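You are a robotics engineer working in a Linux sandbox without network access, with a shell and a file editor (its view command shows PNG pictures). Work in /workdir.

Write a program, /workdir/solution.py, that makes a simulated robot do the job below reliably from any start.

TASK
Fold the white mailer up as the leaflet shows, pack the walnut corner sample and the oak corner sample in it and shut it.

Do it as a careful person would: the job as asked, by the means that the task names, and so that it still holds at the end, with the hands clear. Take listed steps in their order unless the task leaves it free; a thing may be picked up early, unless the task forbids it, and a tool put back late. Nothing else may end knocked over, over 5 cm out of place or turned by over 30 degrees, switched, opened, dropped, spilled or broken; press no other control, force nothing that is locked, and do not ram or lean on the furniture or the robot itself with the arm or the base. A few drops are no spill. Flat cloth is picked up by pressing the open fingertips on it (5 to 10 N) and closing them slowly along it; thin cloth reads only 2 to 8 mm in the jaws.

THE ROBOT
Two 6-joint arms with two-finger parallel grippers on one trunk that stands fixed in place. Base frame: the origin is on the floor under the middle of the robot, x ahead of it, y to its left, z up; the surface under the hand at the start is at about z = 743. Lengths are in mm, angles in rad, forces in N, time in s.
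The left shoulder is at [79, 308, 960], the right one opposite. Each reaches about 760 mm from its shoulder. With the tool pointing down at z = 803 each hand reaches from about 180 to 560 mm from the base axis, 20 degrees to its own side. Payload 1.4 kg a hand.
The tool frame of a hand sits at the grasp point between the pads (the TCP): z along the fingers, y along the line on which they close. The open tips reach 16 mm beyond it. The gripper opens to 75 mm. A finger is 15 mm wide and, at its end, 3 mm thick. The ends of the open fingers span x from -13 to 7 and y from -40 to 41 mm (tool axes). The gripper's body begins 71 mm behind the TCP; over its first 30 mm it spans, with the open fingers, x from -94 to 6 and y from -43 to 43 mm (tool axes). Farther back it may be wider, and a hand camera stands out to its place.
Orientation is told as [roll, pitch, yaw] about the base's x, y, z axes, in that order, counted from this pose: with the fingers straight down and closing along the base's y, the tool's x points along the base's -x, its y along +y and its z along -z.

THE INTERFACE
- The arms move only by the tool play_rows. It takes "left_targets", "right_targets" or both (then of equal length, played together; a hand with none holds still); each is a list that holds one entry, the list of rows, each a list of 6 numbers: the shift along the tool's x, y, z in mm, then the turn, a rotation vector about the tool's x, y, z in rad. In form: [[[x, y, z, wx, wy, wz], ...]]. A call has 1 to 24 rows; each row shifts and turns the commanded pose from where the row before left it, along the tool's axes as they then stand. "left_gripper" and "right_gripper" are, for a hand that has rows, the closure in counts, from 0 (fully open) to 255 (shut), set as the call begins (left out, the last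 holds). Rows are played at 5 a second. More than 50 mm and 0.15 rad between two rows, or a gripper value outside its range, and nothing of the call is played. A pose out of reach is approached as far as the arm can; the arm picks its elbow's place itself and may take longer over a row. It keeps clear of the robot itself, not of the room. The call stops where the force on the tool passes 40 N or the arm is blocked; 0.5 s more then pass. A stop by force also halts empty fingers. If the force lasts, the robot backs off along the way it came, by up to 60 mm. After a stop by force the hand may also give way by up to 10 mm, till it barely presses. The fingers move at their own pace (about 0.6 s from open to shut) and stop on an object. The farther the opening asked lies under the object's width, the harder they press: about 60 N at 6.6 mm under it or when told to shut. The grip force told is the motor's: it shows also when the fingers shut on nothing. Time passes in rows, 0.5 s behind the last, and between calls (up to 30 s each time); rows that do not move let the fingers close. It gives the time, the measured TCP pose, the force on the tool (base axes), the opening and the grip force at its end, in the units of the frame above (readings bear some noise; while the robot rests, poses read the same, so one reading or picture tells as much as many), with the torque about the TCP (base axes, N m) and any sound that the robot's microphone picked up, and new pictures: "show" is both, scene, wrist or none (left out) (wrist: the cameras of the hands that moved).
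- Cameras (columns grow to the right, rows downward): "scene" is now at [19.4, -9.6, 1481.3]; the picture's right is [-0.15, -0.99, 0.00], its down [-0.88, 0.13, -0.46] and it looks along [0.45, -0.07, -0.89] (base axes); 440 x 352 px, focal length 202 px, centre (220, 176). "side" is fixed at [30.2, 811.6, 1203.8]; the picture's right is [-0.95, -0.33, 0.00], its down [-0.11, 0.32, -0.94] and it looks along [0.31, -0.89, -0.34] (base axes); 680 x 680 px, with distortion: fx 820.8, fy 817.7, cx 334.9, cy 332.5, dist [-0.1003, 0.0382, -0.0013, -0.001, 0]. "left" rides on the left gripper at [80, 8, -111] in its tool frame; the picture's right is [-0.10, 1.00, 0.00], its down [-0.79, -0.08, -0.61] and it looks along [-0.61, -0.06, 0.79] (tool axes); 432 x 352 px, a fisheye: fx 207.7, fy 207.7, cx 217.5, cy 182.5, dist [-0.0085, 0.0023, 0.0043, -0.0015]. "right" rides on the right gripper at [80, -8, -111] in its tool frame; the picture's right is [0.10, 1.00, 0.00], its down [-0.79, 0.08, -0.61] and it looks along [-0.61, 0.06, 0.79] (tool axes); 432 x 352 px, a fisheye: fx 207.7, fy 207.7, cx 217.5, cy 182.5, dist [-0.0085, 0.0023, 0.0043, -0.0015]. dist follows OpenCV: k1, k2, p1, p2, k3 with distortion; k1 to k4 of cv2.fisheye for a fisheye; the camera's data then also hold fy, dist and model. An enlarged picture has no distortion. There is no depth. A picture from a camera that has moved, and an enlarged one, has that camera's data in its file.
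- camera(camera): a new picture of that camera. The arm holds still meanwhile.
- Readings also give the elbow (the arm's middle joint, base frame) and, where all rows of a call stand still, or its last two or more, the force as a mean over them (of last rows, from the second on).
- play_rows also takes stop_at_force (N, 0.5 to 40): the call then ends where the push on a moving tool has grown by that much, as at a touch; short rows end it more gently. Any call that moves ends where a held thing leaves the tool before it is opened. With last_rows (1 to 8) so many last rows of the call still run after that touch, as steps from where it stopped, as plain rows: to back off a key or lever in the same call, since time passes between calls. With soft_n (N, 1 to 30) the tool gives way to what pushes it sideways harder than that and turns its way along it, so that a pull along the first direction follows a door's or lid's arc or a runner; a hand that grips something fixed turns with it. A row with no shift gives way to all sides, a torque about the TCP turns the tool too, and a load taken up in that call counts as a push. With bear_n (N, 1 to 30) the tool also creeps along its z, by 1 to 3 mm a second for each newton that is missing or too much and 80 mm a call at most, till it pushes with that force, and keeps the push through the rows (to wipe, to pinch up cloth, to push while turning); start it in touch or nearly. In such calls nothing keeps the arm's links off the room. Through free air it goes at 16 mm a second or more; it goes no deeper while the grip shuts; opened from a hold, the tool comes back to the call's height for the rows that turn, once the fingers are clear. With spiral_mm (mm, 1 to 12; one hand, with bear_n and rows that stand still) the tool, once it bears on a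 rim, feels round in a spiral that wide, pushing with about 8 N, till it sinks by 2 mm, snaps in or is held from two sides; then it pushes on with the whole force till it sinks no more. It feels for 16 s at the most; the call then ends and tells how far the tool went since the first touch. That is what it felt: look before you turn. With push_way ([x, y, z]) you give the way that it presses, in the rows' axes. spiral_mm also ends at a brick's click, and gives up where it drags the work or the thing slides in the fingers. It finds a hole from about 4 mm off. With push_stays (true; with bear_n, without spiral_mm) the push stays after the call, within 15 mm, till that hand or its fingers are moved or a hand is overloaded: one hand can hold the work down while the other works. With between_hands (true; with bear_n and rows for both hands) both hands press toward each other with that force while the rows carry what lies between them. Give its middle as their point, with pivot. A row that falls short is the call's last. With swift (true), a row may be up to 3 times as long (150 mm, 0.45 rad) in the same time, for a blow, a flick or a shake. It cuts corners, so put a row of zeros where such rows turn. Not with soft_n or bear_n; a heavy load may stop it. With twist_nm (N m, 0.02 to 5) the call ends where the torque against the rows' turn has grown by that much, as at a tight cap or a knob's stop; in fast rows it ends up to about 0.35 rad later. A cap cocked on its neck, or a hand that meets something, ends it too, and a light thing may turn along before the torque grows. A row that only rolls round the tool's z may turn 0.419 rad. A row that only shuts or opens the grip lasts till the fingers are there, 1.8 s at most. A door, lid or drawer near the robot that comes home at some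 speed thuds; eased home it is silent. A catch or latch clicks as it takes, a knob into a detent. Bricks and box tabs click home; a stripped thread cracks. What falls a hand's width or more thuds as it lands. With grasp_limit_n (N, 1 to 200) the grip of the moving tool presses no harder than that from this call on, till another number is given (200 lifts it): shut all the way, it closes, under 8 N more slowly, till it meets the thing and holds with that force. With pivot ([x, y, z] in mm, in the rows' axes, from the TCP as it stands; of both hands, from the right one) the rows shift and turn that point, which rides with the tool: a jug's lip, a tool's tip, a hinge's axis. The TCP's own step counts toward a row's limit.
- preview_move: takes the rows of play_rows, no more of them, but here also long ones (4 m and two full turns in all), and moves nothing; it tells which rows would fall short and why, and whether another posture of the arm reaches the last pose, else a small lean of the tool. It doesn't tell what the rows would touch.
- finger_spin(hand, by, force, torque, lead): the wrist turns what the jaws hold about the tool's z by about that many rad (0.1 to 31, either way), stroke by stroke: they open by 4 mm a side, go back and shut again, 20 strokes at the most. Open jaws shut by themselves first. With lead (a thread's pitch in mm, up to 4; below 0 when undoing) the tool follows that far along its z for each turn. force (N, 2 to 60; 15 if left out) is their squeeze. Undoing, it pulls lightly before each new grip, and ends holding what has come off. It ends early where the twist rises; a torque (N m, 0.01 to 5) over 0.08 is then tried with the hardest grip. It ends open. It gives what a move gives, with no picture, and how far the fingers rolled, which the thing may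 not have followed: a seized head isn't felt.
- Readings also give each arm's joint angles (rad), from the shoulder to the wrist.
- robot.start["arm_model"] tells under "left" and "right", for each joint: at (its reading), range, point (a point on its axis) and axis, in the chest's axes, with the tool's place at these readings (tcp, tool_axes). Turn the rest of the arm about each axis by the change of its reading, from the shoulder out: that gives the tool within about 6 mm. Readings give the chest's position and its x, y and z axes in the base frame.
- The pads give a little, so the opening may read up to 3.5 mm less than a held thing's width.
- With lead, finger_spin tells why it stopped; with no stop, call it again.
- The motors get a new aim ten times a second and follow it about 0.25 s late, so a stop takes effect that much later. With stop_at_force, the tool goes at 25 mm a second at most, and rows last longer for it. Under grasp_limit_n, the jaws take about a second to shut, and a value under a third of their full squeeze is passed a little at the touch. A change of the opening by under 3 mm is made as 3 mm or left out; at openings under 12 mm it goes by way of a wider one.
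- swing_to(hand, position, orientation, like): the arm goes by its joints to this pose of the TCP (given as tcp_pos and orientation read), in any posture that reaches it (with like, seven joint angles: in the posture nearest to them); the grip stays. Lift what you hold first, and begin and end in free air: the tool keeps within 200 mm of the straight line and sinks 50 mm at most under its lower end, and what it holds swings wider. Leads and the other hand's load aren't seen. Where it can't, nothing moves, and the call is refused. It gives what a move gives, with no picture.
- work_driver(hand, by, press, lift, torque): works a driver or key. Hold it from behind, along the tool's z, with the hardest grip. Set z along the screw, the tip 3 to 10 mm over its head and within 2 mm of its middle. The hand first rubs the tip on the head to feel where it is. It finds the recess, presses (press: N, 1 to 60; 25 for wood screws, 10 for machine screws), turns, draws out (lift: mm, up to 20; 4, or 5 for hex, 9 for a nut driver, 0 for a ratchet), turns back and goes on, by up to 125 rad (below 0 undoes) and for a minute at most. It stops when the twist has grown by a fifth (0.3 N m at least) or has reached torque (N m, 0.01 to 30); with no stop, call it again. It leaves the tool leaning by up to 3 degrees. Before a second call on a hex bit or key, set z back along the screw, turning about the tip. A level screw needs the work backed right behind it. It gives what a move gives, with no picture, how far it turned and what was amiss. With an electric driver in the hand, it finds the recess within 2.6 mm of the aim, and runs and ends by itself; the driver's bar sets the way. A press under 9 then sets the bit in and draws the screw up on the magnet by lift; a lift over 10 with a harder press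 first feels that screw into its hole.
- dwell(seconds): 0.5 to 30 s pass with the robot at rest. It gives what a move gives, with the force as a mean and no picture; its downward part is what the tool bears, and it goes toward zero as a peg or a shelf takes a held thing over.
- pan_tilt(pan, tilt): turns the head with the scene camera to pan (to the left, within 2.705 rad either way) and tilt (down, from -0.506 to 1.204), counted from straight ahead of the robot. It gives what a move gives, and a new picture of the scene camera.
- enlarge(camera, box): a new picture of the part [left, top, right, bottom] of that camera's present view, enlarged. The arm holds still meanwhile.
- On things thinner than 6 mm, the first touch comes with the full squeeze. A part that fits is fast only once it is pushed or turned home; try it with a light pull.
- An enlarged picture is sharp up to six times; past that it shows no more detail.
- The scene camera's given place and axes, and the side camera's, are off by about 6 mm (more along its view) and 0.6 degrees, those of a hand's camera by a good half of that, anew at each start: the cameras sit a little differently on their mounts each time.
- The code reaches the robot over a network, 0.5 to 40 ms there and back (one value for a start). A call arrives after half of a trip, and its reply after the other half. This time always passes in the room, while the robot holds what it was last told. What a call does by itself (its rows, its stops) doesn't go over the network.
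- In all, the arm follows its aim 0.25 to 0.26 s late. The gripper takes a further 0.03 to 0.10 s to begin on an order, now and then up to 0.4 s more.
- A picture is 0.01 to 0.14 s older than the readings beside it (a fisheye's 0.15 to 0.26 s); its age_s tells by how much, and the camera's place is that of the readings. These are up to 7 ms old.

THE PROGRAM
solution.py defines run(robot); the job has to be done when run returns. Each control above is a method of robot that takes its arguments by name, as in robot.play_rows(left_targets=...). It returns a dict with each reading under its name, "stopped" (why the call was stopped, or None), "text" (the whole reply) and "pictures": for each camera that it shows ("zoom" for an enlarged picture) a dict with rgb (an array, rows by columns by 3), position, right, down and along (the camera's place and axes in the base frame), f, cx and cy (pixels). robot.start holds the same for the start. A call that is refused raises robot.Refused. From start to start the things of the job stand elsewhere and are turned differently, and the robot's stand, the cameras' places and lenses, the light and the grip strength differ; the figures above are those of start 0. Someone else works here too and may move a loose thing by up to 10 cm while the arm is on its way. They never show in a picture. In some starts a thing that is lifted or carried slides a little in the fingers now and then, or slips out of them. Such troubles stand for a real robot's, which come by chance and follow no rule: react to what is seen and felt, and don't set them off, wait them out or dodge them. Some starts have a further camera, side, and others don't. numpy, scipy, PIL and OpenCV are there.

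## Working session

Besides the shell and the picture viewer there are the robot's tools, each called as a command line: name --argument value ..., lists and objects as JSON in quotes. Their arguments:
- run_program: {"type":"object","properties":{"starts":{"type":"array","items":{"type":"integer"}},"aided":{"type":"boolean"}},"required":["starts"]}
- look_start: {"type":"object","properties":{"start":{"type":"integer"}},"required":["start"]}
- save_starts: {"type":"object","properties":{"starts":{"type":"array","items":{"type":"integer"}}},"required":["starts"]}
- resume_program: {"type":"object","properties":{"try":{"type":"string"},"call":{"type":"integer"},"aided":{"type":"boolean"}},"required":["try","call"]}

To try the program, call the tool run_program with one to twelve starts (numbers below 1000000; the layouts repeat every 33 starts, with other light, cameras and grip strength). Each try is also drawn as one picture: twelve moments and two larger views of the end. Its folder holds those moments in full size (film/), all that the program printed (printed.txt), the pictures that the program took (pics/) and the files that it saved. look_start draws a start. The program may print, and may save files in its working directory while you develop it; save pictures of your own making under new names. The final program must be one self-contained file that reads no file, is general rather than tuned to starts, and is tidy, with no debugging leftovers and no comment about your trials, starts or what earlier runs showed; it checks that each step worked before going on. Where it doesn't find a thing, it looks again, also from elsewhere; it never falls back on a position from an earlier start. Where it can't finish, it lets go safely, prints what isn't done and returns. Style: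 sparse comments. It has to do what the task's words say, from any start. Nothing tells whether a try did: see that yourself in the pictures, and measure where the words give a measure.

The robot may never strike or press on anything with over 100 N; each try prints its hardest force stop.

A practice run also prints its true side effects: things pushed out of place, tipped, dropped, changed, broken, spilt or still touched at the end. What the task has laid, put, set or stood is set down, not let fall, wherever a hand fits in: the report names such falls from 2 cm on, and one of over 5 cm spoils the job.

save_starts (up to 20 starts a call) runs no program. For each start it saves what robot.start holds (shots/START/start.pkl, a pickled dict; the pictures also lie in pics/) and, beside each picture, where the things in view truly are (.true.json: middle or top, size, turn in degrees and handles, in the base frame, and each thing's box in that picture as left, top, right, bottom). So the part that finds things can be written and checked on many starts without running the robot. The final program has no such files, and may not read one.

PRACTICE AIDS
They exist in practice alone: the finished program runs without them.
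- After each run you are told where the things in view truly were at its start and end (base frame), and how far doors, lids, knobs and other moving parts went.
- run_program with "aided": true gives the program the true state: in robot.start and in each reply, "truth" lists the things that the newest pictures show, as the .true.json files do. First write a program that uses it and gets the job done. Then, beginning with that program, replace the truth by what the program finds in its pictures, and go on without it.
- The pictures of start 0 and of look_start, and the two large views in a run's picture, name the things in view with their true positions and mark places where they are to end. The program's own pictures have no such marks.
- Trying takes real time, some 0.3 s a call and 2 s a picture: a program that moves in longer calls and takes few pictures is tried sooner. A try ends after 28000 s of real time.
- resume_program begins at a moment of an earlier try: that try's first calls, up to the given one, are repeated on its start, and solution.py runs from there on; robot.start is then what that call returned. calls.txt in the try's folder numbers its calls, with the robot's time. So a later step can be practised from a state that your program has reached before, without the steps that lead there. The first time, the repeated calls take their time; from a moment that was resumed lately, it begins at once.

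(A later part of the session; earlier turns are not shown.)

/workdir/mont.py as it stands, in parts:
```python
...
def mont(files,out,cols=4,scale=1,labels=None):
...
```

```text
start 153: the program ran to its end; ended at 1271 s after 747 calls; force stops 2, the hardest at 40 N; side effects: none; picture: runs/158_start153/film.png
truly, at the start (base frame, mm): white mailer middle [437.0, 242.0, 741.0], turned -49.0 degrees; walnut corner sample middle [477.0, 590.0, 749.0], turned 65.0 degrees; white mailer inside top [440.0, 245.0, 742.0], turned -49.0 degrees; oak corner sample middle [615.0, -68.0, 749.0], turned -18.0 degrees; shirt mount middle [-1.0, 686.0, 738.0], turned -53.0 degrees; white mailer left inner wall middle [299.0, 399.0, 741.0], turned to -0.0 degrees (shut 90.0, open 0.0); white mailer left wall top middle [322.0, 373.0, 741.0], turned to -0.0 degrees (shut 90.0, open 0.0); white mailer left back ear middle [421.0, 407.0, 741.0], turned to 0.0 degrees (shut 90.0, open 0.0); white mailer left outer wall middle [344.0, 347.0, 741.0], turned to 0.0 degrees (shut 90.0, open 0.0); shirt chart middle [261.0, 950.0, 863.0], turned -53.0 degrees; white mailer left lid wing middle [505.0, 462.0, 741.0], turned to 0.0 degrees (shut 90.0, open 0.0); white mailer left front ear middle [275.0, 280.0, 741.0], turned to -0.0 degrees (shut 90.0, open 0.0)
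truly, at the end (base frame, mm): white mailer middle [396.0, 175.0, 741.0], turned -75.0 degrees; walnut corner sample middle [396.0, 195.0, 752.0], turned -165.0 degrees; white mailer inside top [400.0, 176.0, 742.0], turned -75.0 degrees; oak corner sample middle [402.0, 153.0, 752.0], turned 16.0 degrees; white mailer left wall top middle [369.0, 277.0, 804.0], turned to 92.6 degrees (shut 90.0, open 0.0); white mailer left front ear middle [333.0, 267.0, 771.0], turned to 89.6 degrees (shut 90.0, open 0.0); white mailer left outer wall middle [368.0, 280.0, 772.0], turned to 89.6 degrees (shut 90.0, open 0.0); white mailer left lid wing middle [371.0, 269.0, 778.0], turned to 89.9 degrees (shut 90.0, open 0.0); white mailer left inner wall middle [370.0, 273.0, 772.0], turned to 86.7 degrees (shut 90.0, open 0.0); white mailer left back ear middle [404.0, 286.0, 771.0], turned to 89.6 degrees (shut 90.0, open 0.0); shirt mount middle [-1.0, 686.0, 738.0], turned -53.0 degrees; white mailer lid middle [397.0, 175.0, 801.0], turned to 91.5 degrees (shut 90.0, open 0.0); white mailer front wall middle [332.0, 157.0, 772.0], turned to 89.2 degrees (shut 90.0, open 0.0); white mailer tuck flap middle [335.0, 158.0, 771.0], turned to 88.1 degrees (shut 90.0, open 0.0)
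truly, parts that move: white mailer left inner wall turns from 90 (shut) to 0 (open) degrees: -0 at the start, -0 to 113.3 on the way, 86.7 at the end; white mailer left wall top turns from 90 (shut) to 0 (open) degrees: -0 at the start, -0.3 to 99.2 on the way, 92.6 at the end; white mailer left back ear turns from 90 (shut) to 0 (open) degrees: 0 at the start, -9.6 to 132.5 on the way, 89.6 at the end; white mailer left outer wall turns from 90 (shut) to 0 (open) degrees: 0 at the start, -0.1 to 90.5 on the way, 89.6 at the end; white mailer left lid wing turns from 90 (shut) to 0 (open) degrees: 0 at the start, -12.7 to 172 on the way, 89.9 at the end; white mailer left front ear turns from 90 (shut) to 0 (open) degrees: -0 at the start, -7 to 133.8 on the way, 89.6 at the end; white mailer back wall turns from 90 (shut) to 0 (open) degrees: -0 at the start, -0 to 91.2 on the way, 90.6 at the end; white mailer front wall turns from 90 (shut) to 0 (open) degrees: 0 at the start, 0 to 138.2 on the way, 89.2 at the end
The mailer is folded up and shut, with both samples in it.

start 159: the program ran to its end; ended at 1413 s after 824 calls; force stops 0; side effects: none; picture: runs/158_start159/film.png
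truly, at the start (base frame, mm): white mailer middle [356.0, -41.0, 758.0], turned -90.0 degrees; walnut corner sample middle [670.0, 195.0, 767.0], turned -69.0 degrees; white mailer inside top [360.0, -41.0, 760.0], turned -90.0 degrees; oak corner sample middle [292.0, -321.0, 767.0], turned 17.0 degrees; white mailer right wall top middle [357.0, -216.0, 758.0], turned to -0.0 degrees (shut 90.0, open 0.0); white mailer right outer wall middle [356.0, -181.0, 758.0], turned to 0.0 degrees (shut 90.0, open 0.0); white mailer right inner wall middle [357.0, -250.0, 758.0], turned to -0.0 degrees (shut 90.0, open 0.0); white mailer right front ear middle [260.0, -176.0, 758.0], turned to -0.0 degrees (shut 90.0, open 0.0); packing work board middle [408.0, -158.0, 752.0], turned -101.0 degrees; white mailer right back ear middle [453.0, -175.0, 758.0], turned to 0.0 degrees (shut 90.0, open 0.0); white mailer front wall middle [258.0, -41.0, 758.0], turned to 0.0 degrees (shut 90.0, open 0.0); white mailer back wall middle [454.0, -40.0, 758.0], turned to -0.0 degrees (shut 90.0, open 0.0); white mailer right lid wing middle [552.0, -160.0, 758.0], turned to 0.0 degrees (shut 90.0, open 0.0); white mailer lid middle [550.0, -40.0, 758.0], turned to 0.0 degrees (shut 90.0, open 0.0); white mailer left inner wall middle [355.0, 168.0, 758.0], turned to -0.0 degrees (shut 90.0, open 0.0); shirt mount middle [485.0, 628.0, 756.0], turned -103.0 degrees
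truly, at the end (base frame, mm): white mailer middle [377.0, -3.0, 758.0], turned -92.0 degrees; walnut corner sample middle [379.0, 14.0, 770.0], turned 178.0 degrees; white mailer inside top [381.0, -3.0, 760.0], turned -92.0 degrees; oak corner sample middle [384.0, -30.0, 770.0], turned -1.0 degrees; mailer leaflet middle [522.0, -486.0, 890.0], turned -103.0 degrees; white mailer left wall top middle [380.0, 102.0, 821.0], turned to 92.7 degrees (shut 90.0, open 0.0); white mailer left front ear middle [343.0, 103.0, 789.0], turned to 89.6 degrees (shut 90.0, open 0.0); white mailer left outer wall middle [380.0, 105.0, 790.0], turned to 89.6 degrees (shut 90.0, open 0.0); white mailer left inner wall middle [380.0, 98.0, 790.0], turned to 86.7 degrees (shut 90.0, open 0.0); white mailer left lid wing middle [380.0, 94.0, 795.0], turned to 89.8 degrees (shut 90.0, open 0.0); shirt mount middle [485.0, 628.0, 756.0], turned -103.0 degrees; white mailer left back ear middle [416.0, 101.0, 788.0], turned to 89.6 degrees (shut 90.0, open 0.0); white mailer right wall top middle [374.0, -108.0, 821.0], turned to 91.2 degrees (shut 90.0, open 0.0); white mailer right front ear middle [337.0, -107.0, 789.0], turned to 89.6 degrees (shut 90.0, open 0.0); packing work board middle [408.0, -158.0, 752.0], turned -101.0 degrees; white mailer right outer wall middle [373.0, -112.0, 790.0], turned to 89.6 degrees (shut 90.0, open 0.0)
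truly, parts that move: white mailer right wall top turns from 90 (shut) to 0 (open) degrees: -0 at the start, -0 to 99.6 on the way, 91.2 at the end; white mailer right outer wall turns from 90 (shut) to 0 (open) degrees: 0 at the start, -0.1 to 90.5 on the way, 89.6 at the end; white mailer right inner wall turns from 90 (shut) to 0 (open) degrees: -0 at the start, -0 to 110.6 on the way, 88.1 at the end; white mailer right front ear turns from 90 (shut) to 0 (open) degrees: -0 at the start, -8.3 to 146.5 on the way, 89.6 at the end; white mailer right back ear turns from 90 (shut) to 0 (open) degrees: 0 at the start, -8.1 to 165.4 on the way, 89.6 at the end; white mailer front wall turns from 90 (shut) to 0 (open) degrees: 0 at the start, 0 to 138.9 on the way, 89.2 at the end; white mailer back wall turns from 90 (shut) to 0 (open) degrees: -0 at the start, -0 to 91.2 on the way, 90.6 at the end; white mailer right lid wing turns from 90 (shut) to 0 (open) degrees: 0 at the start, -1.4 to 172 on the way, 89.1 at the end
The mailer is folded up and shut, with both samples in it.

start 138: the program ran to its end; ended at 1186 s after 680 calls; force stops 0; side effects: none; picture: runs/158_start138/film.png
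truly, at the start (base frame, mm): white mailer middle [435.0, 68.0, 745.0], turned -78.0 degrees; walnut corner sample middle [651.0, 472.0, 754.0], turned -16.0 degrees; white mailer inside top [439.0, 69.0, 747.0], turned -78.0 degrees; oak corner sample middle [603.0, -327.0, 754.0], turned -133.0 degrees; shirt mount middle [300.0, 739.0, 743.0], turned -78.0 degrees; white mailer left inner wall middle [392.0, 272.0, 745.0], turned to -0.0 degrees (shut 90.0, open 0.0); white mailer left wall top middle [399.0, 239.0, 745.0], turned to -0.0 degrees (shut 90.0, open 0.0); white mailer right inner wall middle [478.0, -137.0, 745.0], turned to -0.0 degrees (shut 90.0, open 0.0); white mailer right front ear middle [368.0, -84.0, 745.0], turned to -0.0 degrees (shut 90.0, open 0.0); white mailer left front ear middle [313.0, 180.0, 745.0], turned to -0.0 degrees (shut 90.0, open 0.0); white mailer left outer wall middle [406.0, 205.0, 745.0], turned to 0.0 degrees (shut 90.0, open 0.0); white mailer right wall top middle [471.0, -103.0, 745.0], turned to -0.0 degrees (shut 90.0, open 0.0); white mailer right outer wall middle [464.0, -69.0, 745.0], turned to 0.0 degrees (shut 90.0, open 0.0)
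truly, at the end (base frame, mm): white mailer middle [420.0, 61.0, 745.0], turned -88.0 degrees; walnut corner sample middle [421.0, 41.0, 757.0], turned 1.0 degrees; white mailer inside top [424.0, 61.0, 747.0], turned -88.0 degrees; oak corner sample middle [428.0, 79.0, 757.0], turned -178.0 degrees; shirt mount middle [300.0, 739.0, 743.0], turned -78.0 degrees; white mailer left wall top middle [417.0, 167.0, 808.0], turned to 89.6 degrees (shut 90.0, open 0.0); white mailer left front ear middle [380.0, 165.0, 776.0], turned to 89.6 degrees (shut 90.0, open 0.0); white mailer left outer wall middle [417.0, 170.0, 777.0], turned to 89.6 degrees (shut 90.0, open 0.0); white mailer left inner wall middle [417.0, 163.0, 777.0], turned to 89.8 degrees (shut 90.0, open 0.0); white mailer left lid wing middle [418.0, 158.0, 782.0], turned to 91.3 degrees (shut 90.0, open 0.0); white mailer right wall top middle [423.0, -44.0, 808.0], turned to 92.5 degrees (shut 90.0, open 0.0); white mailer right front ear middle [386.0, -45.0, 776.0], turned to 89.6 degrees (shut 90.0, open 0.0); white mailer left back ear middle [453.0, 167.0, 775.0], turned to 89.6 degrees (shut 90.0, open 0.0); white mailer right outer wall middle [423.0, -47.0, 777.0], turned to 89.6 degrees (shut 90.0, open 0.0); white mailer right inner wall middle [423.0, -40.0, 777.0], turned to 86.8 degrees (shut 90.0, open 0.0); white mailer right lid wing middle [423.0, -35.0, 782.0], turned to 90.6 degrees (shut 90.0, open 0.0)
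truly, parts that move: white mailer left inner wall turns from 90 (shut) to 0 (open) degrees: -0 at the start, -0 to 112.7 on the way, 89.8 at the end; white mailer left wall top turns from 90 (shut) to 0 (open) degrees: -0 at the start, -0 to 99.6 on the way, 89.6 at the end; white mailer right inner wall turns from 90 (shut) to 0 (open) degrees: -0 at the start, -0 to 109.8 on the way, 86.8 at the end; white mailer right front ear turns from 90 (shut) to 0 (open) degrees: -0 at the start, -7.4 to 145.8 on the way, 89.6 at the end; white mailer left front ear turns from 90 (shut) to 0 (open) degrees: -0 at the start, -7.4 to 113 on the way, 89.6 at the end; white mailer left outer wall turns from 90 (shut) to 0 (open) degrees: 0 at the start, -0.1 to 90.5 on the way, 89.6 at the end; white mailer right wall top turns from 90 (shut) to 0 (open) degrees: -0 at the start, -0 to 98.4 on the way, 92.5 at the end; white mailer right outer wall turns from 90 (shut) to 0 (open) degrees: 0 at the start, -0.1 to 90.4 on the way, 89.6 at the end
The mailer is folded up and shut, with both samples in it.

start 136: the program ran to its end; ended at 1255 s after 743 calls; force stops 0; side effects: none; picture: runs/158_start136/film.png
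truly, at the start (base frame, mm): white mailer middle [352.0, -75.0, 759.0], turned -107.0 degrees; walnut corner sample middle [695.0, 169.0, 767.0], turned -17.0 degrees; white mailer inside top [356.0, -76.0, 760.0], turned -107.0 degrees; oak corner sample middle [309.0, -437.0, 767.0], turned 110.0 degrees; white mailer right outer wall middle [311.0, -209.0, 759.0], turned to 0.0 degrees (shut 90.0, open 0.0); white mailer right wall top middle [300.0, -242.0, 759.0], turned to -0.0 degrees (shut 90.0, open 0.0); white mailer right inner wall middle [290.0, -275.0, 759.0], turned to -0.0 degrees (shut 90.0, open 0.0); white mailer right back ear middle [405.0, -233.0, 759.0], turned to 0.0 degrees (shut 90.0, open 0.0); white mailer right front ear middle [220.0, -175.0, 759.0], turned to -0.0 degrees (shut 90.0, open 0.0); packing work board middle [432.0, -205.0, 753.0], turned -107.0 degrees; white mailer back wall middle [446.0, -104.0, 759.0], turned to 0.0 degrees (shut 90.0, open 0.0); white mailer right lid wing middle [504.0, -249.0, 759.0], turned to 0.0 degrees (shut 90.0, open 0.0); white mailer front wall middle [259.0, -46.0, 759.0], turned to 0.0 degrees (shut 90.0, open 0.0); white mailer lid middle [538.0, -133.0, 759.0], turned to -0.0 degrees (shut 90.0, open 0.0); white mailer left outer wall middle [394.0, 58.0, 759.0], turned to 0.0 degrees (shut 90.0, open 0.0); white mailer left back ear middle [485.0, 25.0, 759.0], turned to 0.0 degrees (shut 90.0, open 0.0)
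truly, at the end (base frame, mm): white mailer middle [368.0, -33.0, 759.0], turned -99.0 degrees; walnut corner sample middle [374.0, -11.0, 770.0], turned 170.0 degrees; white mailer inside top [372.0, -34.0, 760.0], turned -99.0 degrees; oak corner sample middle [362.0, -53.0, 770.0], turned -10.0 degrees; mailer leaflet middle [503.0, -546.0, 890.0], turned -107.0 degrees; white mailer left wall top middle [384.0, 71.0, 822.0], turned to 92.6 degrees (shut 90.0, open 0.0); white mailer left front ear middle [348.0, 77.0, 789.0], turned to 89.6 degrees (shut 90.0, open 0.0); white mailer left outer wall middle [385.0, 74.0, 790.0], turned to 89.6 degrees (shut 90.0, open 0.0); white mailer left inner wall middle [384.0, 67.0, 790.0], turned to 86.7 degrees (shut 90.0, open 0.0); white mailer left lid wing middle [383.0, 63.0, 796.0], turned to 89.1 degrees (shut 90.0, open 0.0); shirt mount middle [521.0, 585.0, 756.0], turned -104.0 degrees; white mailer right wall top middle [352.0, -137.0, 822.0], turned to 92.8 degrees (shut 90.0, open 0.0); white mailer left back ear middle [420.0, 65.0, 789.0], turned to 89.6 degrees (shut 90.0, open 0.0); white mailer right front ear middle [315.0, -131.0, 789.0], turned to 89.6 degrees (shut 90.0, open 0.0); white mailer right outer wall middle [351.0, -140.0, 790.0], turned to 89.6 degrees (shut 90.0, open 0.0); packing work board middle [433.0, -205.0, 753.0], turned -107.0 degrees
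truly, parts that move: white mailer right outer wall turns from 90 (shut) to 0 (open) degrees: 0 at the start, -0.1 to 90.5 on the way, 89.6 at the end; white mailer right wall top turns from 90 (shut) to 0 (open) degrees: -0 at the start, -0 to 99 on the way, 92.8 at the end; white mailer right inner wall turns from 90 (shut) to 0 (open) degrees: -0 at the start, -0 to 111.7 on the way, 86.6 at the end; white mailer right back ear turns from 90 (shut) to 0 (open) degrees: 0 at the start, -9.4 to 162.9 on the way, 89.6 at the end; white mailer right front ear turns from 90 (shut) to 0 (open) degrees: -0 at the start, -8.4 to 157.8 on the way, 89.6 at the end; white mailer back wall turns from 90 (shut) to 0 (open) degrees: 0 at the start, 0 to 91.2 on the way, 90.6 at the end; white mailer right lid wing turns from 90 (shut) to 0 (open) degrees: 0 at the start, -1.5 to 172 on the way, 91.3 at the end; white mailer front wall turns from 90 (shut) to 0 (open) degrees: 0 at the start, 0 to 138.9 on the way, 89.2 at the end
The mailer is folded up and shut, with both samples in it.

start 149: the program ran to its end; ended at 1275 s after 764 calls; force stops 0; side effects: none; picture: runs/158_start149/film.png
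truly, at the start (base frame, mm): white mailer middle [315.0, -117.0, 755.0], turned -98.0 degrees; walnut corner sample middle [472.0, 144.0, 764.0], turned 0.0 degrees; white mailer inside top [319.0, -118.0, 757.0], turned -98.0 degrees; oak corner sample middle [357.0, -484.0, 764.0], turned -166.0 degrees; white mailer right wall top middle [291.0, -290.0, 755.0], turned to -0.0 degrees (shut 90.0, open 0.0); white mailer right outer wall middle [296.0, -256.0, 755.0], turned to 0.0 degrees (shut 90.0, open 0.0); white mailer right inner wall middle [286.0, -324.0, 755.0], turned to -0.0 degrees (shut 90.0, open 0.0); white mailer right front ear middle [201.0, -237.0, 755.0], turned to -0.0 degrees (shut 90.0, open 0.0); white mailer right back ear middle [392.0, -264.0, 755.0], turned to 0.0 degrees (shut 90.0, open 0.0); packing work board middle [415.0, -232.0, 749.0], turned -98.0 degrees; white mailer front wall middle [218.0, -104.0, 755.0], turned to 0.0 degrees (shut 90.0, open 0.0); white mailer back wall middle [412.0, -131.0, 755.0], turned to 0.0 degrees (shut 90.0, open 0.0); shirt mount middle [455.0, 550.0, 753.0], turned -99.0 degrees; white mailer right lid wing middle [493.0, -264.0, 755.0], turned to 0.0 degrees (shut 90.0, open 0.0); white mailer left inner wall middle [344.0, 90.0, 755.0], turned to -0.0 degrees (shut 90.0, open 0.0); white mailer lid middle [508.0, -144.0, 755.0], turned to -0.0 degrees (shut 90.0, open 0.0)
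truly, at the end (base frame, mm): white mailer middle [372.0, -115.0, 755.0], turned -98.0 degrees; walnut corner sample middle [377.0, -137.0, 767.0], turned 82.0 degrees; white mailer inside top [376.0, -115.0, 757.0], turned -98.0 degrees; oak corner sample middle [378.0, -94.0, 767.0], turned -97.0 degrees; mailer leaflet middle [540.0, -557.0, 887.0], turned -98.0 degrees; shirt mount middle [455.0, 550.0, 753.0], turned -99.0 degrees; white mailer right wall top middle [358.0, -219.0, 818.0], turned to 92.7 degrees (shut 90.0, open 0.0); white mailer right front ear middle [321.0, -214.0, 786.0], turned to 89.6 degrees (shut 90.0, open 0.0); white mailer right outer wall middle [357.0, -222.0, 787.0], turned to 89.6 degrees (shut 90.0, open 0.0); white mailer right inner wall middle [358.0, -215.0, 787.0], turned to 86.7 degrees (shut 90.0, open 0.0); white mailer right lid wing middle [359.0, -211.0, 793.0], turned to 91.0 degrees (shut 90.0, open 0.0); white mailer right back ear middle [394.0, -224.0, 785.0], turned to 89.6 degrees (shut 90.0, open 0.0); packing work board middle [416.0, -232.0, 749.0], turned -98.0 degrees
truly, parts that move: white mailer right wall top turns from 90 (shut) to 0 (open) degrees: -0 at the start, -0.2 to 99.6 on the way, 92.7 at the end; white mailer right outer wall turns from 90 (shut) to 0 (open) degrees: 0 at the start, -0.1 to 90.4 on the way, 89.6 at the end; white mailer right inner wall turns from 90 (shut) to 0 (open) degrees: -0 at the start, -0 to 112.1 on the way, 86.7 at the end; white mailer right front ear turns from 90 (shut) to 0 (open) degrees: -0 at the start, -6.9 to 165.8 on the way, 89.6 at the end; white mailer right back ear turns from 90 (shut) to 0 (open) degrees: 0 at the start, -6.8 to 162.5 on the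 way, 89.6 at the end; white mailer front wall turns from 90 (shut) to 0 (open) degrees: 0 at the start, 0 to 138.2 on the way, 89.2 at the end; white mailer back wall turns from 90 (shut) to 0 (open) degrees: 0 at the start, 0 to 91.2 on the way, 90.5 at the end; white mailer right lid wing turns from 90 (shut) to 0 (open) degrees: 0 at the start, 0 to 172 on the way, 91 at the end
The mailer is folded up and shut, with both samples in it.

start 132: the program ran to its end; ended at 1263 s after 754 calls; force stops 0; side effects: none; picture: runs/158_start132/film.png
truly, at the start (base frame, mm): white mailer middle [316.0, -66.0, 759.0], turned -81.0 degrees; walnut corner sample middle [552.0, 163.0, 767.0], turned -167.0 degrees; white mailer inside top [320.0, -66.0, 760.0], turned -81.0 degrees; oak corner sample middle [503.0, -417.0, 767.0], turned 8.0 degrees; shirt mount middle [265.0, 592.0, 756.0], turned -84.0 degrees; white mailer left inner wall middle [285.0, 140.0, 759.0], turned to -0.0 degrees (shut 90.0, open 0.0); white mailer right inner wall middle [348.0, -273.0, 759.0], turned to -0.0 degrees (shut 90.0, open 0.0); white mailer left wall top middle [290.0, 106.0, 759.0], turned to -0.0 degrees (shut 90.0, open 0.0); white mailer right wall top middle [343.0, -239.0, 759.0], turned to -0.0 degrees (shut 90.0, open 0.0); white mailer right front ear middle [241.0, -214.0, 759.0], turned to -0.0 degrees (shut 90.0, open 0.0); white mailer left outer wall middle [295.0, 72.0, 759.0], turned to 0.0 degrees (shut 90.0, open 0.0); white mailer left back ear middle [392.0, 82.0, 759.0], turned to 0.0 degrees (shut 90.0, open 0.0); white mailer right outer wall middle [338.0, -205.0, 759.0], turned to 0.0 degrees (shut 90.0, open 0.0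); white mailer left front ear middle [200.0, 52.0, 759.0], turned to -0.0 degrees (shut 90.0, open 0.0); white mailer left lid wing middle [492.0, 83.0, 759.0], turned to 0.0 degrees (shut 90.0, open 0.0); shirt chart middle [626.0, 680.0, 881.0], turned -84.0 degrees
truly, at the end (base frame, mm): white mailer middle [399.0, -26.0, 759.0], turned -92.0 degrees; walnut corner sample middle [405.0, -6.0, 770.0], turned 177.0 degrees; white mailer inside top [403.0, -26.0, 760.0], turned -92.0 degrees; oak corner sample middle [404.0, -50.0, 770.0], turned -1.0 degrees; shirt mount middle [265.0, 592.0, 756.0], turned -84.0 degrees; white mailer left wall top middle [403.0, 79.0, 822.0], turned to 91.6 degrees (shut 90.0, open 0.0); white mailer left front ear middle [366.0, 80.0, 790.0], turned to 89.6 degrees (shut 90.0, open 0.0); white mailer left outer wall middle [403.0, 82.0, 791.0], turned to 89.6 degrees (shut 90.0, open 0.0); white mailer left inner wall middle [403.0, 75.0, 791.0], turned to 87.8 degrees (shut 90.0, open 0.0); white mailer left lid wing middle [403.0, 71.0, 796.0], turned to 90.6 degrees (shut 90.0, open 0.0); white mailer left back ear middle [439.0, 78.0, 789.0], turned to 89.6 degrees (shut 90.0, open 0.0); white mailer right wall top middle [395.0, -131.0, 822.0], turned to 92.4 degrees (shut 90.0, open 0.0); white mailer right front ear middle [358.0, -130.0, 790.0], turned to 89.6 degrees (shut 90.0, open 0.0); white mailer right outer wall middle [395.0, -135.0, 791.0], turned to 89.6 degrees (shut 90.0, open 0.0); mailer leaflet middle [659.0, -423.0, 890.0], turned -81.0 degrees; white mailer right inner wall middle [395.0, -127.0, 791.0], turned to 86.9 degrees (shut 90.0, open 0.0)
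truly, parts that move: white mailer left inner wall turns from 90 (shut) to 0 (open) degrees: -0 at the start, -0 to 112.3 on the way, 87.8 at the end; white mailer right inner wall turns from 90 (shut) to 0 (open) degrees: -0 at the start, -0 to 114.1 on the way, 86.9 at the end; white mailer left wall top turns from 90 (shut) to 0 (open) degrees: -0 at the start, -0.1 to 98.2 on the way, 91.6 at the end; white mailer right wall top turns from 90 (shut) to 0 (open) degrees: -0 at the start, -0.1 to 98.5 on the way, 92.4 at the end; white mailer right front ear turns from 90 (shut) to 0 (open) degrees: -0 at the start, -6.6 to 163.5 on the way, 89.6 at the end; white mailer left outer wall turns from 90 (shut) to 0 (open) degrees: 0 at the start, -0.1 to 90.5 on the way, 89.6 at the end; white mailer left back ear turns from 90 (shut) to 0 (open) degrees: 0 at the start, -7 to 134.9 on the way, 89.6 at the end; white mailer right outer wall turns from 90 (shut) to 0 (open) degrees: 0 at the start, -0.1 to 90.5 on the way, 89.6 at the end
The mailer is folded up and shut, with both samples in it.

start 140: the program ran to its end; ended at 1218 s after 712 calls; force stops 0; side effects: none; picture: runs/158_start140/film.png
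truly, at the start (base frame, mm): white mailer middle [394.0, -156.0, 749.0], turned -101.0 degrees; walnut corner sample middle [677.0, 39.0, 757.0], turned 31.0 degrees; white mailer inside top [397.0, -157.0, 750.0], turned -101.0 degrees; oak corner sample middle [368.0, -464.0, 757.0], turned 120.0 degrees; white mailer right front ear middle [273.0, -269.0, 749.0], turned to -0.0 degrees (shut 90.0, open 0.0); white mailer right outer wall middle [366.0, -293.0, 749.0], turned to 0.0 degrees (shut 90.0, open 0.0); white mailer right wall top middle [360.0, -327.0, 749.0], turned to -0.0 degrees (shut 90.0, open 0.0); white mailer right inner wall middle [353.0, -361.0, 749.0], turned to -0.0 degrees (shut 90.0, open 0.0); white mailer front wall middle [298.0, -137.0, 749.0], turned to 0.0 degrees (shut 90.0, open 0.0); white mailer right back ear middle [462.0, -307.0, 749.0], turned to 0.0 degrees (shut 90.0, open 0.0); packing work board middle [487.0, -276.0, 743.0], turned -101.0 degrees; white mailer back wall middle [490.0, -175.0, 749.0], turned to 0.0 degrees (shut 90.0, open 0.0); shirt mount middle [520.0, 488.0, 746.0], turned -99.0 degrees; white mailer left front ear middle [325.0, -5.0, 749.0], turned to -0.0 degrees (shut 90.0, open 0.0); white mailer right lid wing middle [563.0, -312.0, 749.0], turned to 0.0 degrees (shut 90.0, open 0.0); white mailer left outer wall middle [421.0, -18.0, 749.0], turned to 0.0 degrees (shut 90.0, open 0.0)
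truly, at the end (base frame, mm): white mailer middle [420.0, 2.0, 749.0], turned -90.0 degrees; walnut corner sample middle [421.0, -20.0, 760.0], turned 2.0 degrees; white mailer inside top [424.0, 2.0, 750.0], turned -90.0 degrees; oak corner sample middle [426.0, 22.0, 760.0], turned 180.0 degrees; white mailer left wall top middle [420.0, 107.0, 812.0], turned to 92.7 degrees (shut 90.0, open 0.0); white mailer left front ear middle [383.0, 107.0, 780.0], turned to 89.6 degrees (shut 90.0, open 0.0); shirt mount middle [520.0, 488.0, 746.0], turned -99.0 degrees; white mailer left outer wall middle [420.0, 111.0, 781.0], turned to 89.6 degrees (shut 90.0, open 0.0); mailer leaflet middle [594.0, -608.0, 880.0], turned -101.0 degrees; white mailer left inner wall middle [420.0, 104.0, 781.0], turned to 86.7 degrees (shut 90.0, open 0.0); white mailer left lid wing middle [420.0, 99.0, 786.0], turned to 89.5 degrees (shut 90.0, open 0.0); white mailer left back ear middle [456.0, 107.0, 779.0], turned to 89.6 degrees (shut 90.0, open 0.0); packing work board middle [488.0, -276.0, 743.0], turned -101.0 degrees; white mailer front wall middle [353.0, 2.0, 780.0], turned to 89.2 degrees (shut 90.0, open 0.0); white mailer tuck flap middle [357.0, 2.0, 779.0], turned to 88.1 degrees (shut 90.0, open 0.0); white mailer lid middle [421.0, 2.0, 810.0], turned to 91.5 degrees (shut 90.0, open 0.0)
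truly, parts that move: white mailer right front ear turns from 90 (shut) to 0 (open) degrees: -0 at the start, -6.2 to 157.4 on the way, 89.6 at the end; white mailer right outer wall turns from 90 (shut) to 0 (open) degrees: 0 at the start, -0.1 to 90.5 on the way, 89.6 at the end; white mailer right wall top turns from 90 (shut) to 0 (open) degrees: -0 at the start, -0 to 99.7 on the way, 91.5 at the end; white mailer right inner wall turns from 90 (shut) to 0 (open) degrees: -0 at the start, -0.1 to 113.4 on the way, 87.9 at the end; white mailer front wall turns from 90 (shut) to 0 (open) degrees: 0 at the start, 0 to 137.8 on the way, 89.2 at the end; white mailer right back ear turns from 90 (shut) to 0 (open) degrees: 0 at the start, -8.5 to 163 on the way, 89.6 at the end; white mailer back wall turns from 90 (shut) to 0 (open) degrees: 0 at the start, 0 to 91.2 on the way, 90.6 at the end; white mailer left front ear turns from 90 (shut) to 0 (open) degrees: -0 at the start, -6.2 to 112.9 on the way, 89.6 at the end
The mailer is folded up and shut, with both samples in it.

start 161: the program ran to its end; ended at 1206 s after 699 calls; force stops 0; side effects: none; picture: runs/158_start161/film.png
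truly, at the start (base frame, mm): white mailer middle [360.0, -127.0, 747.0], turned -95.0 degrees; walnut corner sample middle [583.0, 202.0, 755.0], turned -33.0 degrees; white mailer inside top [364.0, -127.0, 748.0], turned -95.0 degrees; oak corner sample middle [459.0, -401.0, 755.0], turned 82.0 degrees; shirt mount middle [401.0, 548.0, 744.0], turned -95.0 degrees; white mailer right inner wall middle [341.0, -335.0, 747.0], turned to -0.0 degrees (shut 90.0, open 0.0); white mailer right wall top middle [344.0, -301.0, 747.0], turned to -0.0 degrees (shut 90.0, open 0.0); mailer leaflet middle [606.0, -556.0, 878.0], turned -95.0 degrees; white mailer left inner wall middle [379.0, 82.0, 747.0], turned to -0.0 degrees (shut 90.0, open 0.0); white mailer right outer wall middle [347.0, -266.0, 747.0], turned to 0.0 degrees (shut 90.0, open 0.0); white mailer right front ear middle [251.0, -252.0, 747.0], turned to -0.0 degrees (shut 90.0, open 0.0); white mailer left wall top middle [376.0, 47.0, 747.0], turned to -0.0 degrees (shut 90.0, open 0.0); white mailer right back ear middle [444.0, -270.0, 747.0], turned to 0.0 degrees (shut 90.0, open 0.0); white mailer left front ear middle [276.0, 16.0, 747.0], turned to -0.0 degrees (shut 90.0, open 0.0); white mailer left outer wall middle [373.0, 13.0, 747.0], turned to 0.0 degrees (shut 90.0, open 0.0)
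truly, at the end (base frame, mm): white mailer middle [390.0, 39.0, 747.0], turned -88.0 degrees; walnut corner sample middle [392.0, 60.0, 758.0], turned -88.0 degrees; white mailer inside top [394.0, 39.0, 748.0], turned -88.0 degrees; oak corner sample middle [394.0, 19.0, 758.0], turned 92.0 degrees; shirt mount middle [401.0, 548.0, 744.0], turned -95.0 degrees; white mailer left wall top middle [386.0, 144.0, 809.0], turned to 92.7 degrees (shut 90.0, open 0.0); white mailer left front ear middle [349.0, 143.0, 777.0], turned to 89.6 degrees (shut 90.0, open 0.0); white mailer left outer wall middle [386.0, 147.0, 778.0], turned to 89.6 degrees (shut 90.0, open 0.0); white mailer left inner wall middle [386.0, 140.0, 778.0], turned to 86.6 degrees (shut 90.0, open 0.0); white mailer left lid wing middle [387.0, 136.0, 784.0], turned to 89.7 degrees (shut 90.0, open 0.0); white mailer left back ear middle [422.0, 145.0, 777.0], turned to 89.6 degrees (shut 90.0, open 0.0); mailer leaflet middle [606.0, -556.0, 878.0], turned -95.0 degrees; white mailer front wall middle [323.0, 37.0, 778.0], turned to 89.2 degrees (shut 90.0, open 0.0); white mailer tuck flap middle [326.0, 37.0, 777.0], turned to 88.1 degrees (shut 90.0, open 0.0); white mailer lid middle [391.0, 39.0, 807.0], turned to 91.5 degrees (shut 90.0, open 0.0); packing work board middle [466.0, -237.0, 741.0], turned -95.0 degrees
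truly, parts that move: white mailer right inner wall turns from 90 (shut) to 0 (open) degrees: -0 at the start, -0 to 113.5 on the way, 86.7 at the end; white mailer right wall top turns from 90 (shut) to 0 (open) degrees: -0 at the start, -0 to 99.5 on the way, 92.7 at the end; white mailer left inner wall turns from 90 (shut) to 0 (open) degrees: -0 at the start, -0 to 113.4 on the way, 86.6 at the end; white mailer right outer wall turns from 90 (shut) to 0 (open) degrees: 0 at the start, -0.1 to 90.5 on the way, 89.6 at the end; white mailer right front ear turns from 90 (shut) to 0 (open) degrees: -0 at the start, -7.8 to 153 on the way, 89.6 at the end; white mailer left wall top turns from 90 (shut) to 0 (open) degrees: -0 at the start, -0.2 to 98.2 on the way, 92.7 at the end; white mailer right back ear turns from 90 (shut) to 0 (open) degrees: 0 at the start, -8 to 168 on the way, 89.6 at the end; white mailer left front ear turns from 90 (shut) to 0 (open) degrees: -0 at the start, -7.8 to 114.4 on the way, 89.6 at the end
The mailer is folded up and shut, with both samples in it.

start 162: the program ran to its end; ended at 1262 s after 745 calls; force stops 0; side effects: none; picture: runs/158_start162/film.png
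truly, at the start (base frame, mm): white mailer middle [335.0, -175.0, 758.0], turned -105.0 degrees; walnut corner sample middle [568.0, 38.0, 766.0], turned 59.0 degrees; white mailer inside top [339.0, -176.0, 759.0], turned -105.0 degrees; oak corner sample middle [375.0, -467.0, 766.0], turned 170.0 degrees; shirt mount middle [465.0, 453.0, 755.0], turned -104.0 degrees; white mailer right inner wall middle [282.0, -377.0, 758.0], turned to -0.0 degrees (shut 90.0, open 0.0); white mailer right wall top middle [290.0, -344.0, 758.0], turned to -0.0 degrees (shut 90.0, open 0.0); white mailer right front ear middle [207.0, -280.0, 758.0], turned to -0.0 degrees (shut 90.0, open 0.0); white mailer right outer wall middle [299.0, -310.0, 758.0], turned to 0.0 degrees (shut 90.0, open 0.0); mailer leaflet middle [505.0, -639.0, 889.0], turned -105.0 degrees; white mailer right back ear middle [394.0, -330.0, 758.0], turned to 0.0 degrees (shut 90.0, open 0.0); white mailer left inner wall middle [389.0, 27.0, 758.0], turned to -0.0 degrees (shut 90.0, open 0.0); packing work board middle [421.0, -301.0, 752.0], turned -105.0 degrees; white mailer left wall top middle [380.0, -6.0, 758.0], turned to -0.0 degrees (shut 90.0, open 0.0); white mailer left front ear middle [276.0, -20.0, 758.0], turned to -0.0 degrees (shut 90.0, open 0.0); white mailer right lid wing middle [494.0, -342.0, 758.0], turned to 0.0 degrees (shut 90.0, open 0.0)
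truly, at the end (base frame, mm): white mailer middle [397.0, 3.0, 758.0], turned -91.0 degrees; walnut corner sample middle [404.0, -19.0, 769.0], turned 89.0 degrees; white mailer inside top [401.0, 3.0, 759.0], turned -91.0 degrees; oak corner sample middle [401.0, 25.0, 769.0], turned -91.0 degrees; mailer leaflet middle [505.0, -639.0, 889.0], turned -105.0 degrees; shirt mount middle [465.0, 453.0, 755.0], turned -104.0 degrees; white mailer left wall top middle [399.0, 108.0, 821.0], turned to 92.3 degrees (shut 90.0, open 0.0); white mailer left front ear middle [363.0, 109.0, 788.0], turned to 89.6 degrees (shut 90.0, open 0.0); white mailer left outer wall middle [400.0, 112.0, 790.0], turned to 89.6 degrees (shut 90.0, open 0.0); white mailer left inner wall middle [399.0, 104.0, 790.0], turned to 87.1 degrees (shut 90.0, open 0.0); white mailer left lid wing middle [399.0, 100.0, 795.0], turned to 90.8 degrees (shut 90.0, open 0.0); packing work board middle [421.0, -301.0, 752.0], turned -105.0 degrees; white mailer left back ear middle [436.0, 107.0, 788.0], turned to 89.6 degrees (shut 90.0, open 0.0); white mailer front wall middle [330.0, 5.0, 789.0], turned to 89.3 degrees (shut 90.0, open 0.0); white mailer tuck flap middle [333.0, 5.0, 788.0], turned to 88.1 degrees (shut 90.0, open 0.0); white mailer lid middle [398.0, 3.0, 818.0], turned to 91.5 degrees (shut 90.0, open 0.0)
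truly, parts that move: white mailer right inner wall turns from 90 (shut) to 0 (open) degrees: -0 at the start, -0 to 109.1 on the way, 86.7 at the end; white mailer right wall top turns from 90 (shut) to 0 (open) degrees: -0 at the start, -0.4 to 98.3 on the way, 92.6 at the end; white mailer right front ear turns from 90 (shut) to 0 (open) degrees: -0 at the start, -7 to 147.5 on the way, 89.6 at the end; white mailer right outer wall turns from 90 (shut) to 0 (open) degrees: 0 at the start, -0.1 to 90.4 on the way, 89.6 at the end; white mailer right back ear turns from 90 (shut) to 0 (open) degrees: 0 at the start, -10.4 to 165.8 on the way, 89.6 at the end; white mailer left inner wall turns from 90 (shut) to 0 (open) degrees: -0 at the start, -0 to 114 on the way, 87.1 at the end; white mailer left wall top turns from 90 (shut) to 0 (open) degrees: -0 at the start, -0 to 98.3 on the way, 92.3 at the end; white mailer left front ear turns from 90 (shut) to 0 (open) degrees: -0 at the start, -7 to 111 on the way, 89.6 at the end
The mailer is folded up and shut, with both samples in it.
```

```bash
cd /workdir && ls runs/158_start155 runs/158_start155/film && cat mont.py && for s in 155 147 146 153 159 138 136 149 132 140 161 162; do echo $s $(cat runs/158_start$s/printed.txt | head -5); done
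```

```text
runs/158_start155:
calls.txt
film
film.png
pics
printed.txt
solution.py

runs/158_start155/film:
00_0s.png
01_39s.png
02_91s.png
03_166s.png
04_226s.png
05_322s.png
06_446s.png
07_559s.png
08_692s.png
09_951s.png
10_1129s.png
11_1308s.png
import sys
from PIL import Image, ImageDraw
def mont(files,out,cols=4,scale=1,labels=None):
    ims=[Image.open(f).convert('RGB') if isinstance(f,str) else Image.fromarray(f) for f in files]
    w=int(max(i.width for i in ims)*scale);h=int(max(i.height for i in ims)*scale)
    rows=(len(ims)+cols-1)//cols
    M=Image.new('RGB',(w*cols,h*rows))
    for k,i in enumerate(ims):
        s=min(w/i.width,h/i.height)
        i=i.resize((int(i.width*s),int(i.height*s)),Image.LANCZOS)
        ImageDraw.Draw(i).text((2,2),labels[k] if labels else (files[k][-30:] if isinstance(files[k],str) else str(k)),fill=(255,255,0))
        M.paste(i,((k%cols)*w,(k//cols)*h))
    M.save(out)
if __name__=='__main__':
    mont(sys.argv[4:],sys.argv[1],int(sys.argv[2]),float(sys.argv[3]))
155 The mailer is folded up and shut, with both samples in it.
147 The mailer is folded up and shut, with both samples in it.
146 The mailer is folded up and shut, with both samples in it.
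153 The mailer is folded up and shut, with both samples in it.
159 The mailer is folded up and shut, with both samples in it.
138 The mailer is folded up and shut, with both samples in it.
136 The mailer is folded up and shut, with both samples in it.
149 The mailer is folded up and shut, with both samples in it.
132 The mailer is folded up and shut, with both samples in it.
140 The mailer is folded up and shut, with both samples in it.
161 The mailer is folded up and shut, with both samples in it.
162 The mailer is folded up and shut, with both samples in it.
```

View /workdir/runs/158_start153/film.png

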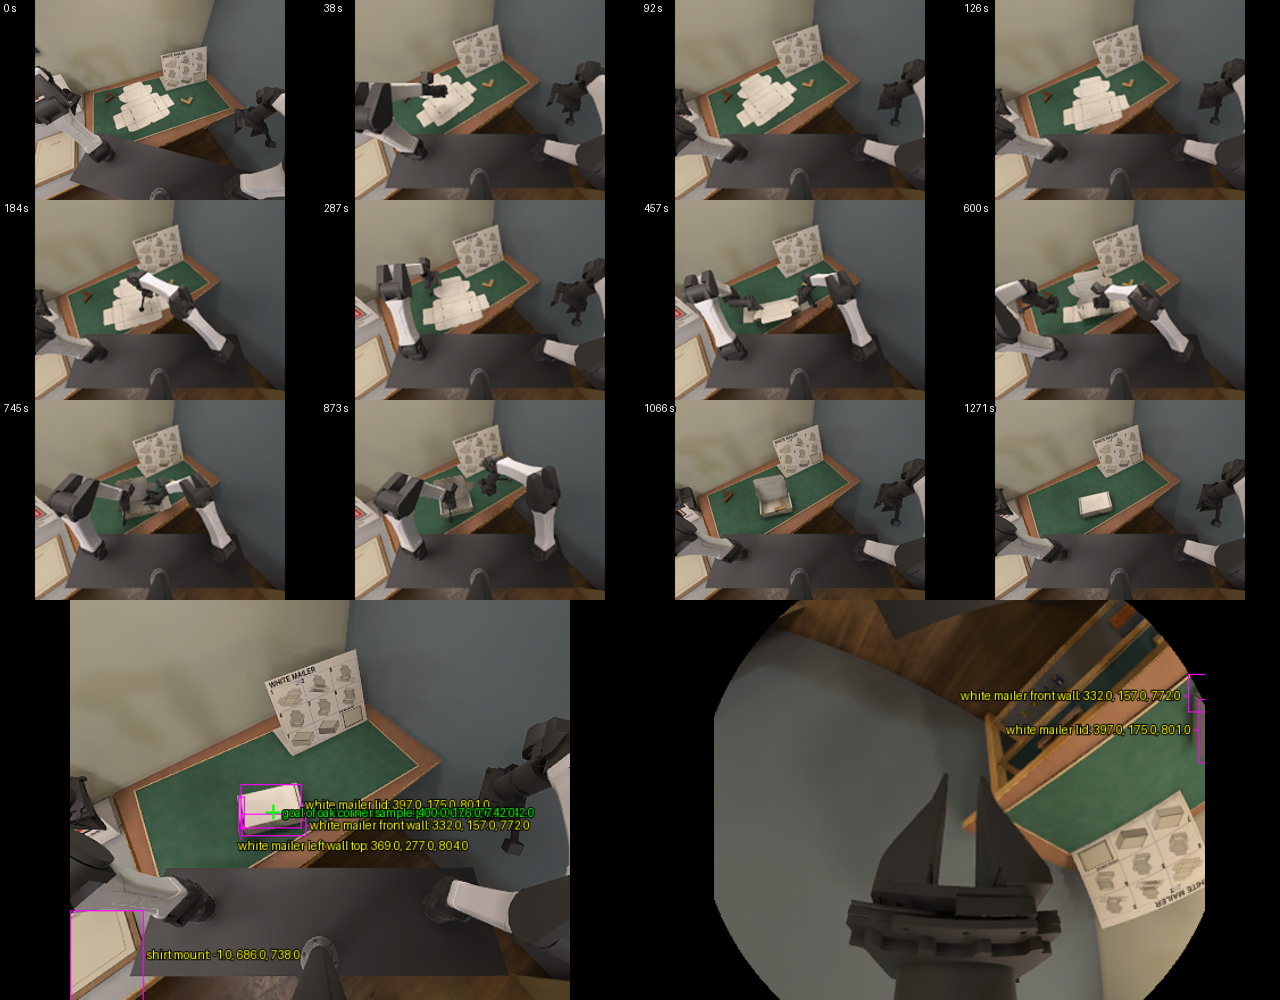

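```bash
cd /workdir && python3 - <<'E'
import glob
from mont import mont
S=[155,147,146,153,159,138,136,149,132,140,161,162]
fs=[sorted(glob.glob(f'runs/158_start{s}/pics/*zoom*.png'))[-1] for s in S]
print(fs)
mont(fs,'m158.png',4,0.75,[str(s) for s in S])
E
grep -n -i "stop\|force" runs/158_start153/calls.txt | head; head -3 runs/158_start153/calls.txt | cut -c1-300
```

```text
['runs/158_start155/pics/828_zoom.png', 'runs/158_start147/pics/746_zoom.png', 'runs/158_start146/pics/808_zoom.png', 'runs/158_start153/pics/800_zoom.png', 'runs/158_start159/pics/881_zoom.png', 'runs/158_start138/pics/733_zoom.png', 'runs/158_start136/pics/797_zoom.png', 'runs/158_start149/pics/818_zoom.png', 'runs/158_start132/pics/809_zoom.png', 'runs/158_start140/pics/766_zoom.png', 'runs/158_start161/pics/753_zoom.png', 'runs/158_start162/pics/798_zoom.png']
1 0.1 s camera
2 2.0 s play_rows
3 3.8 s play_rows
```

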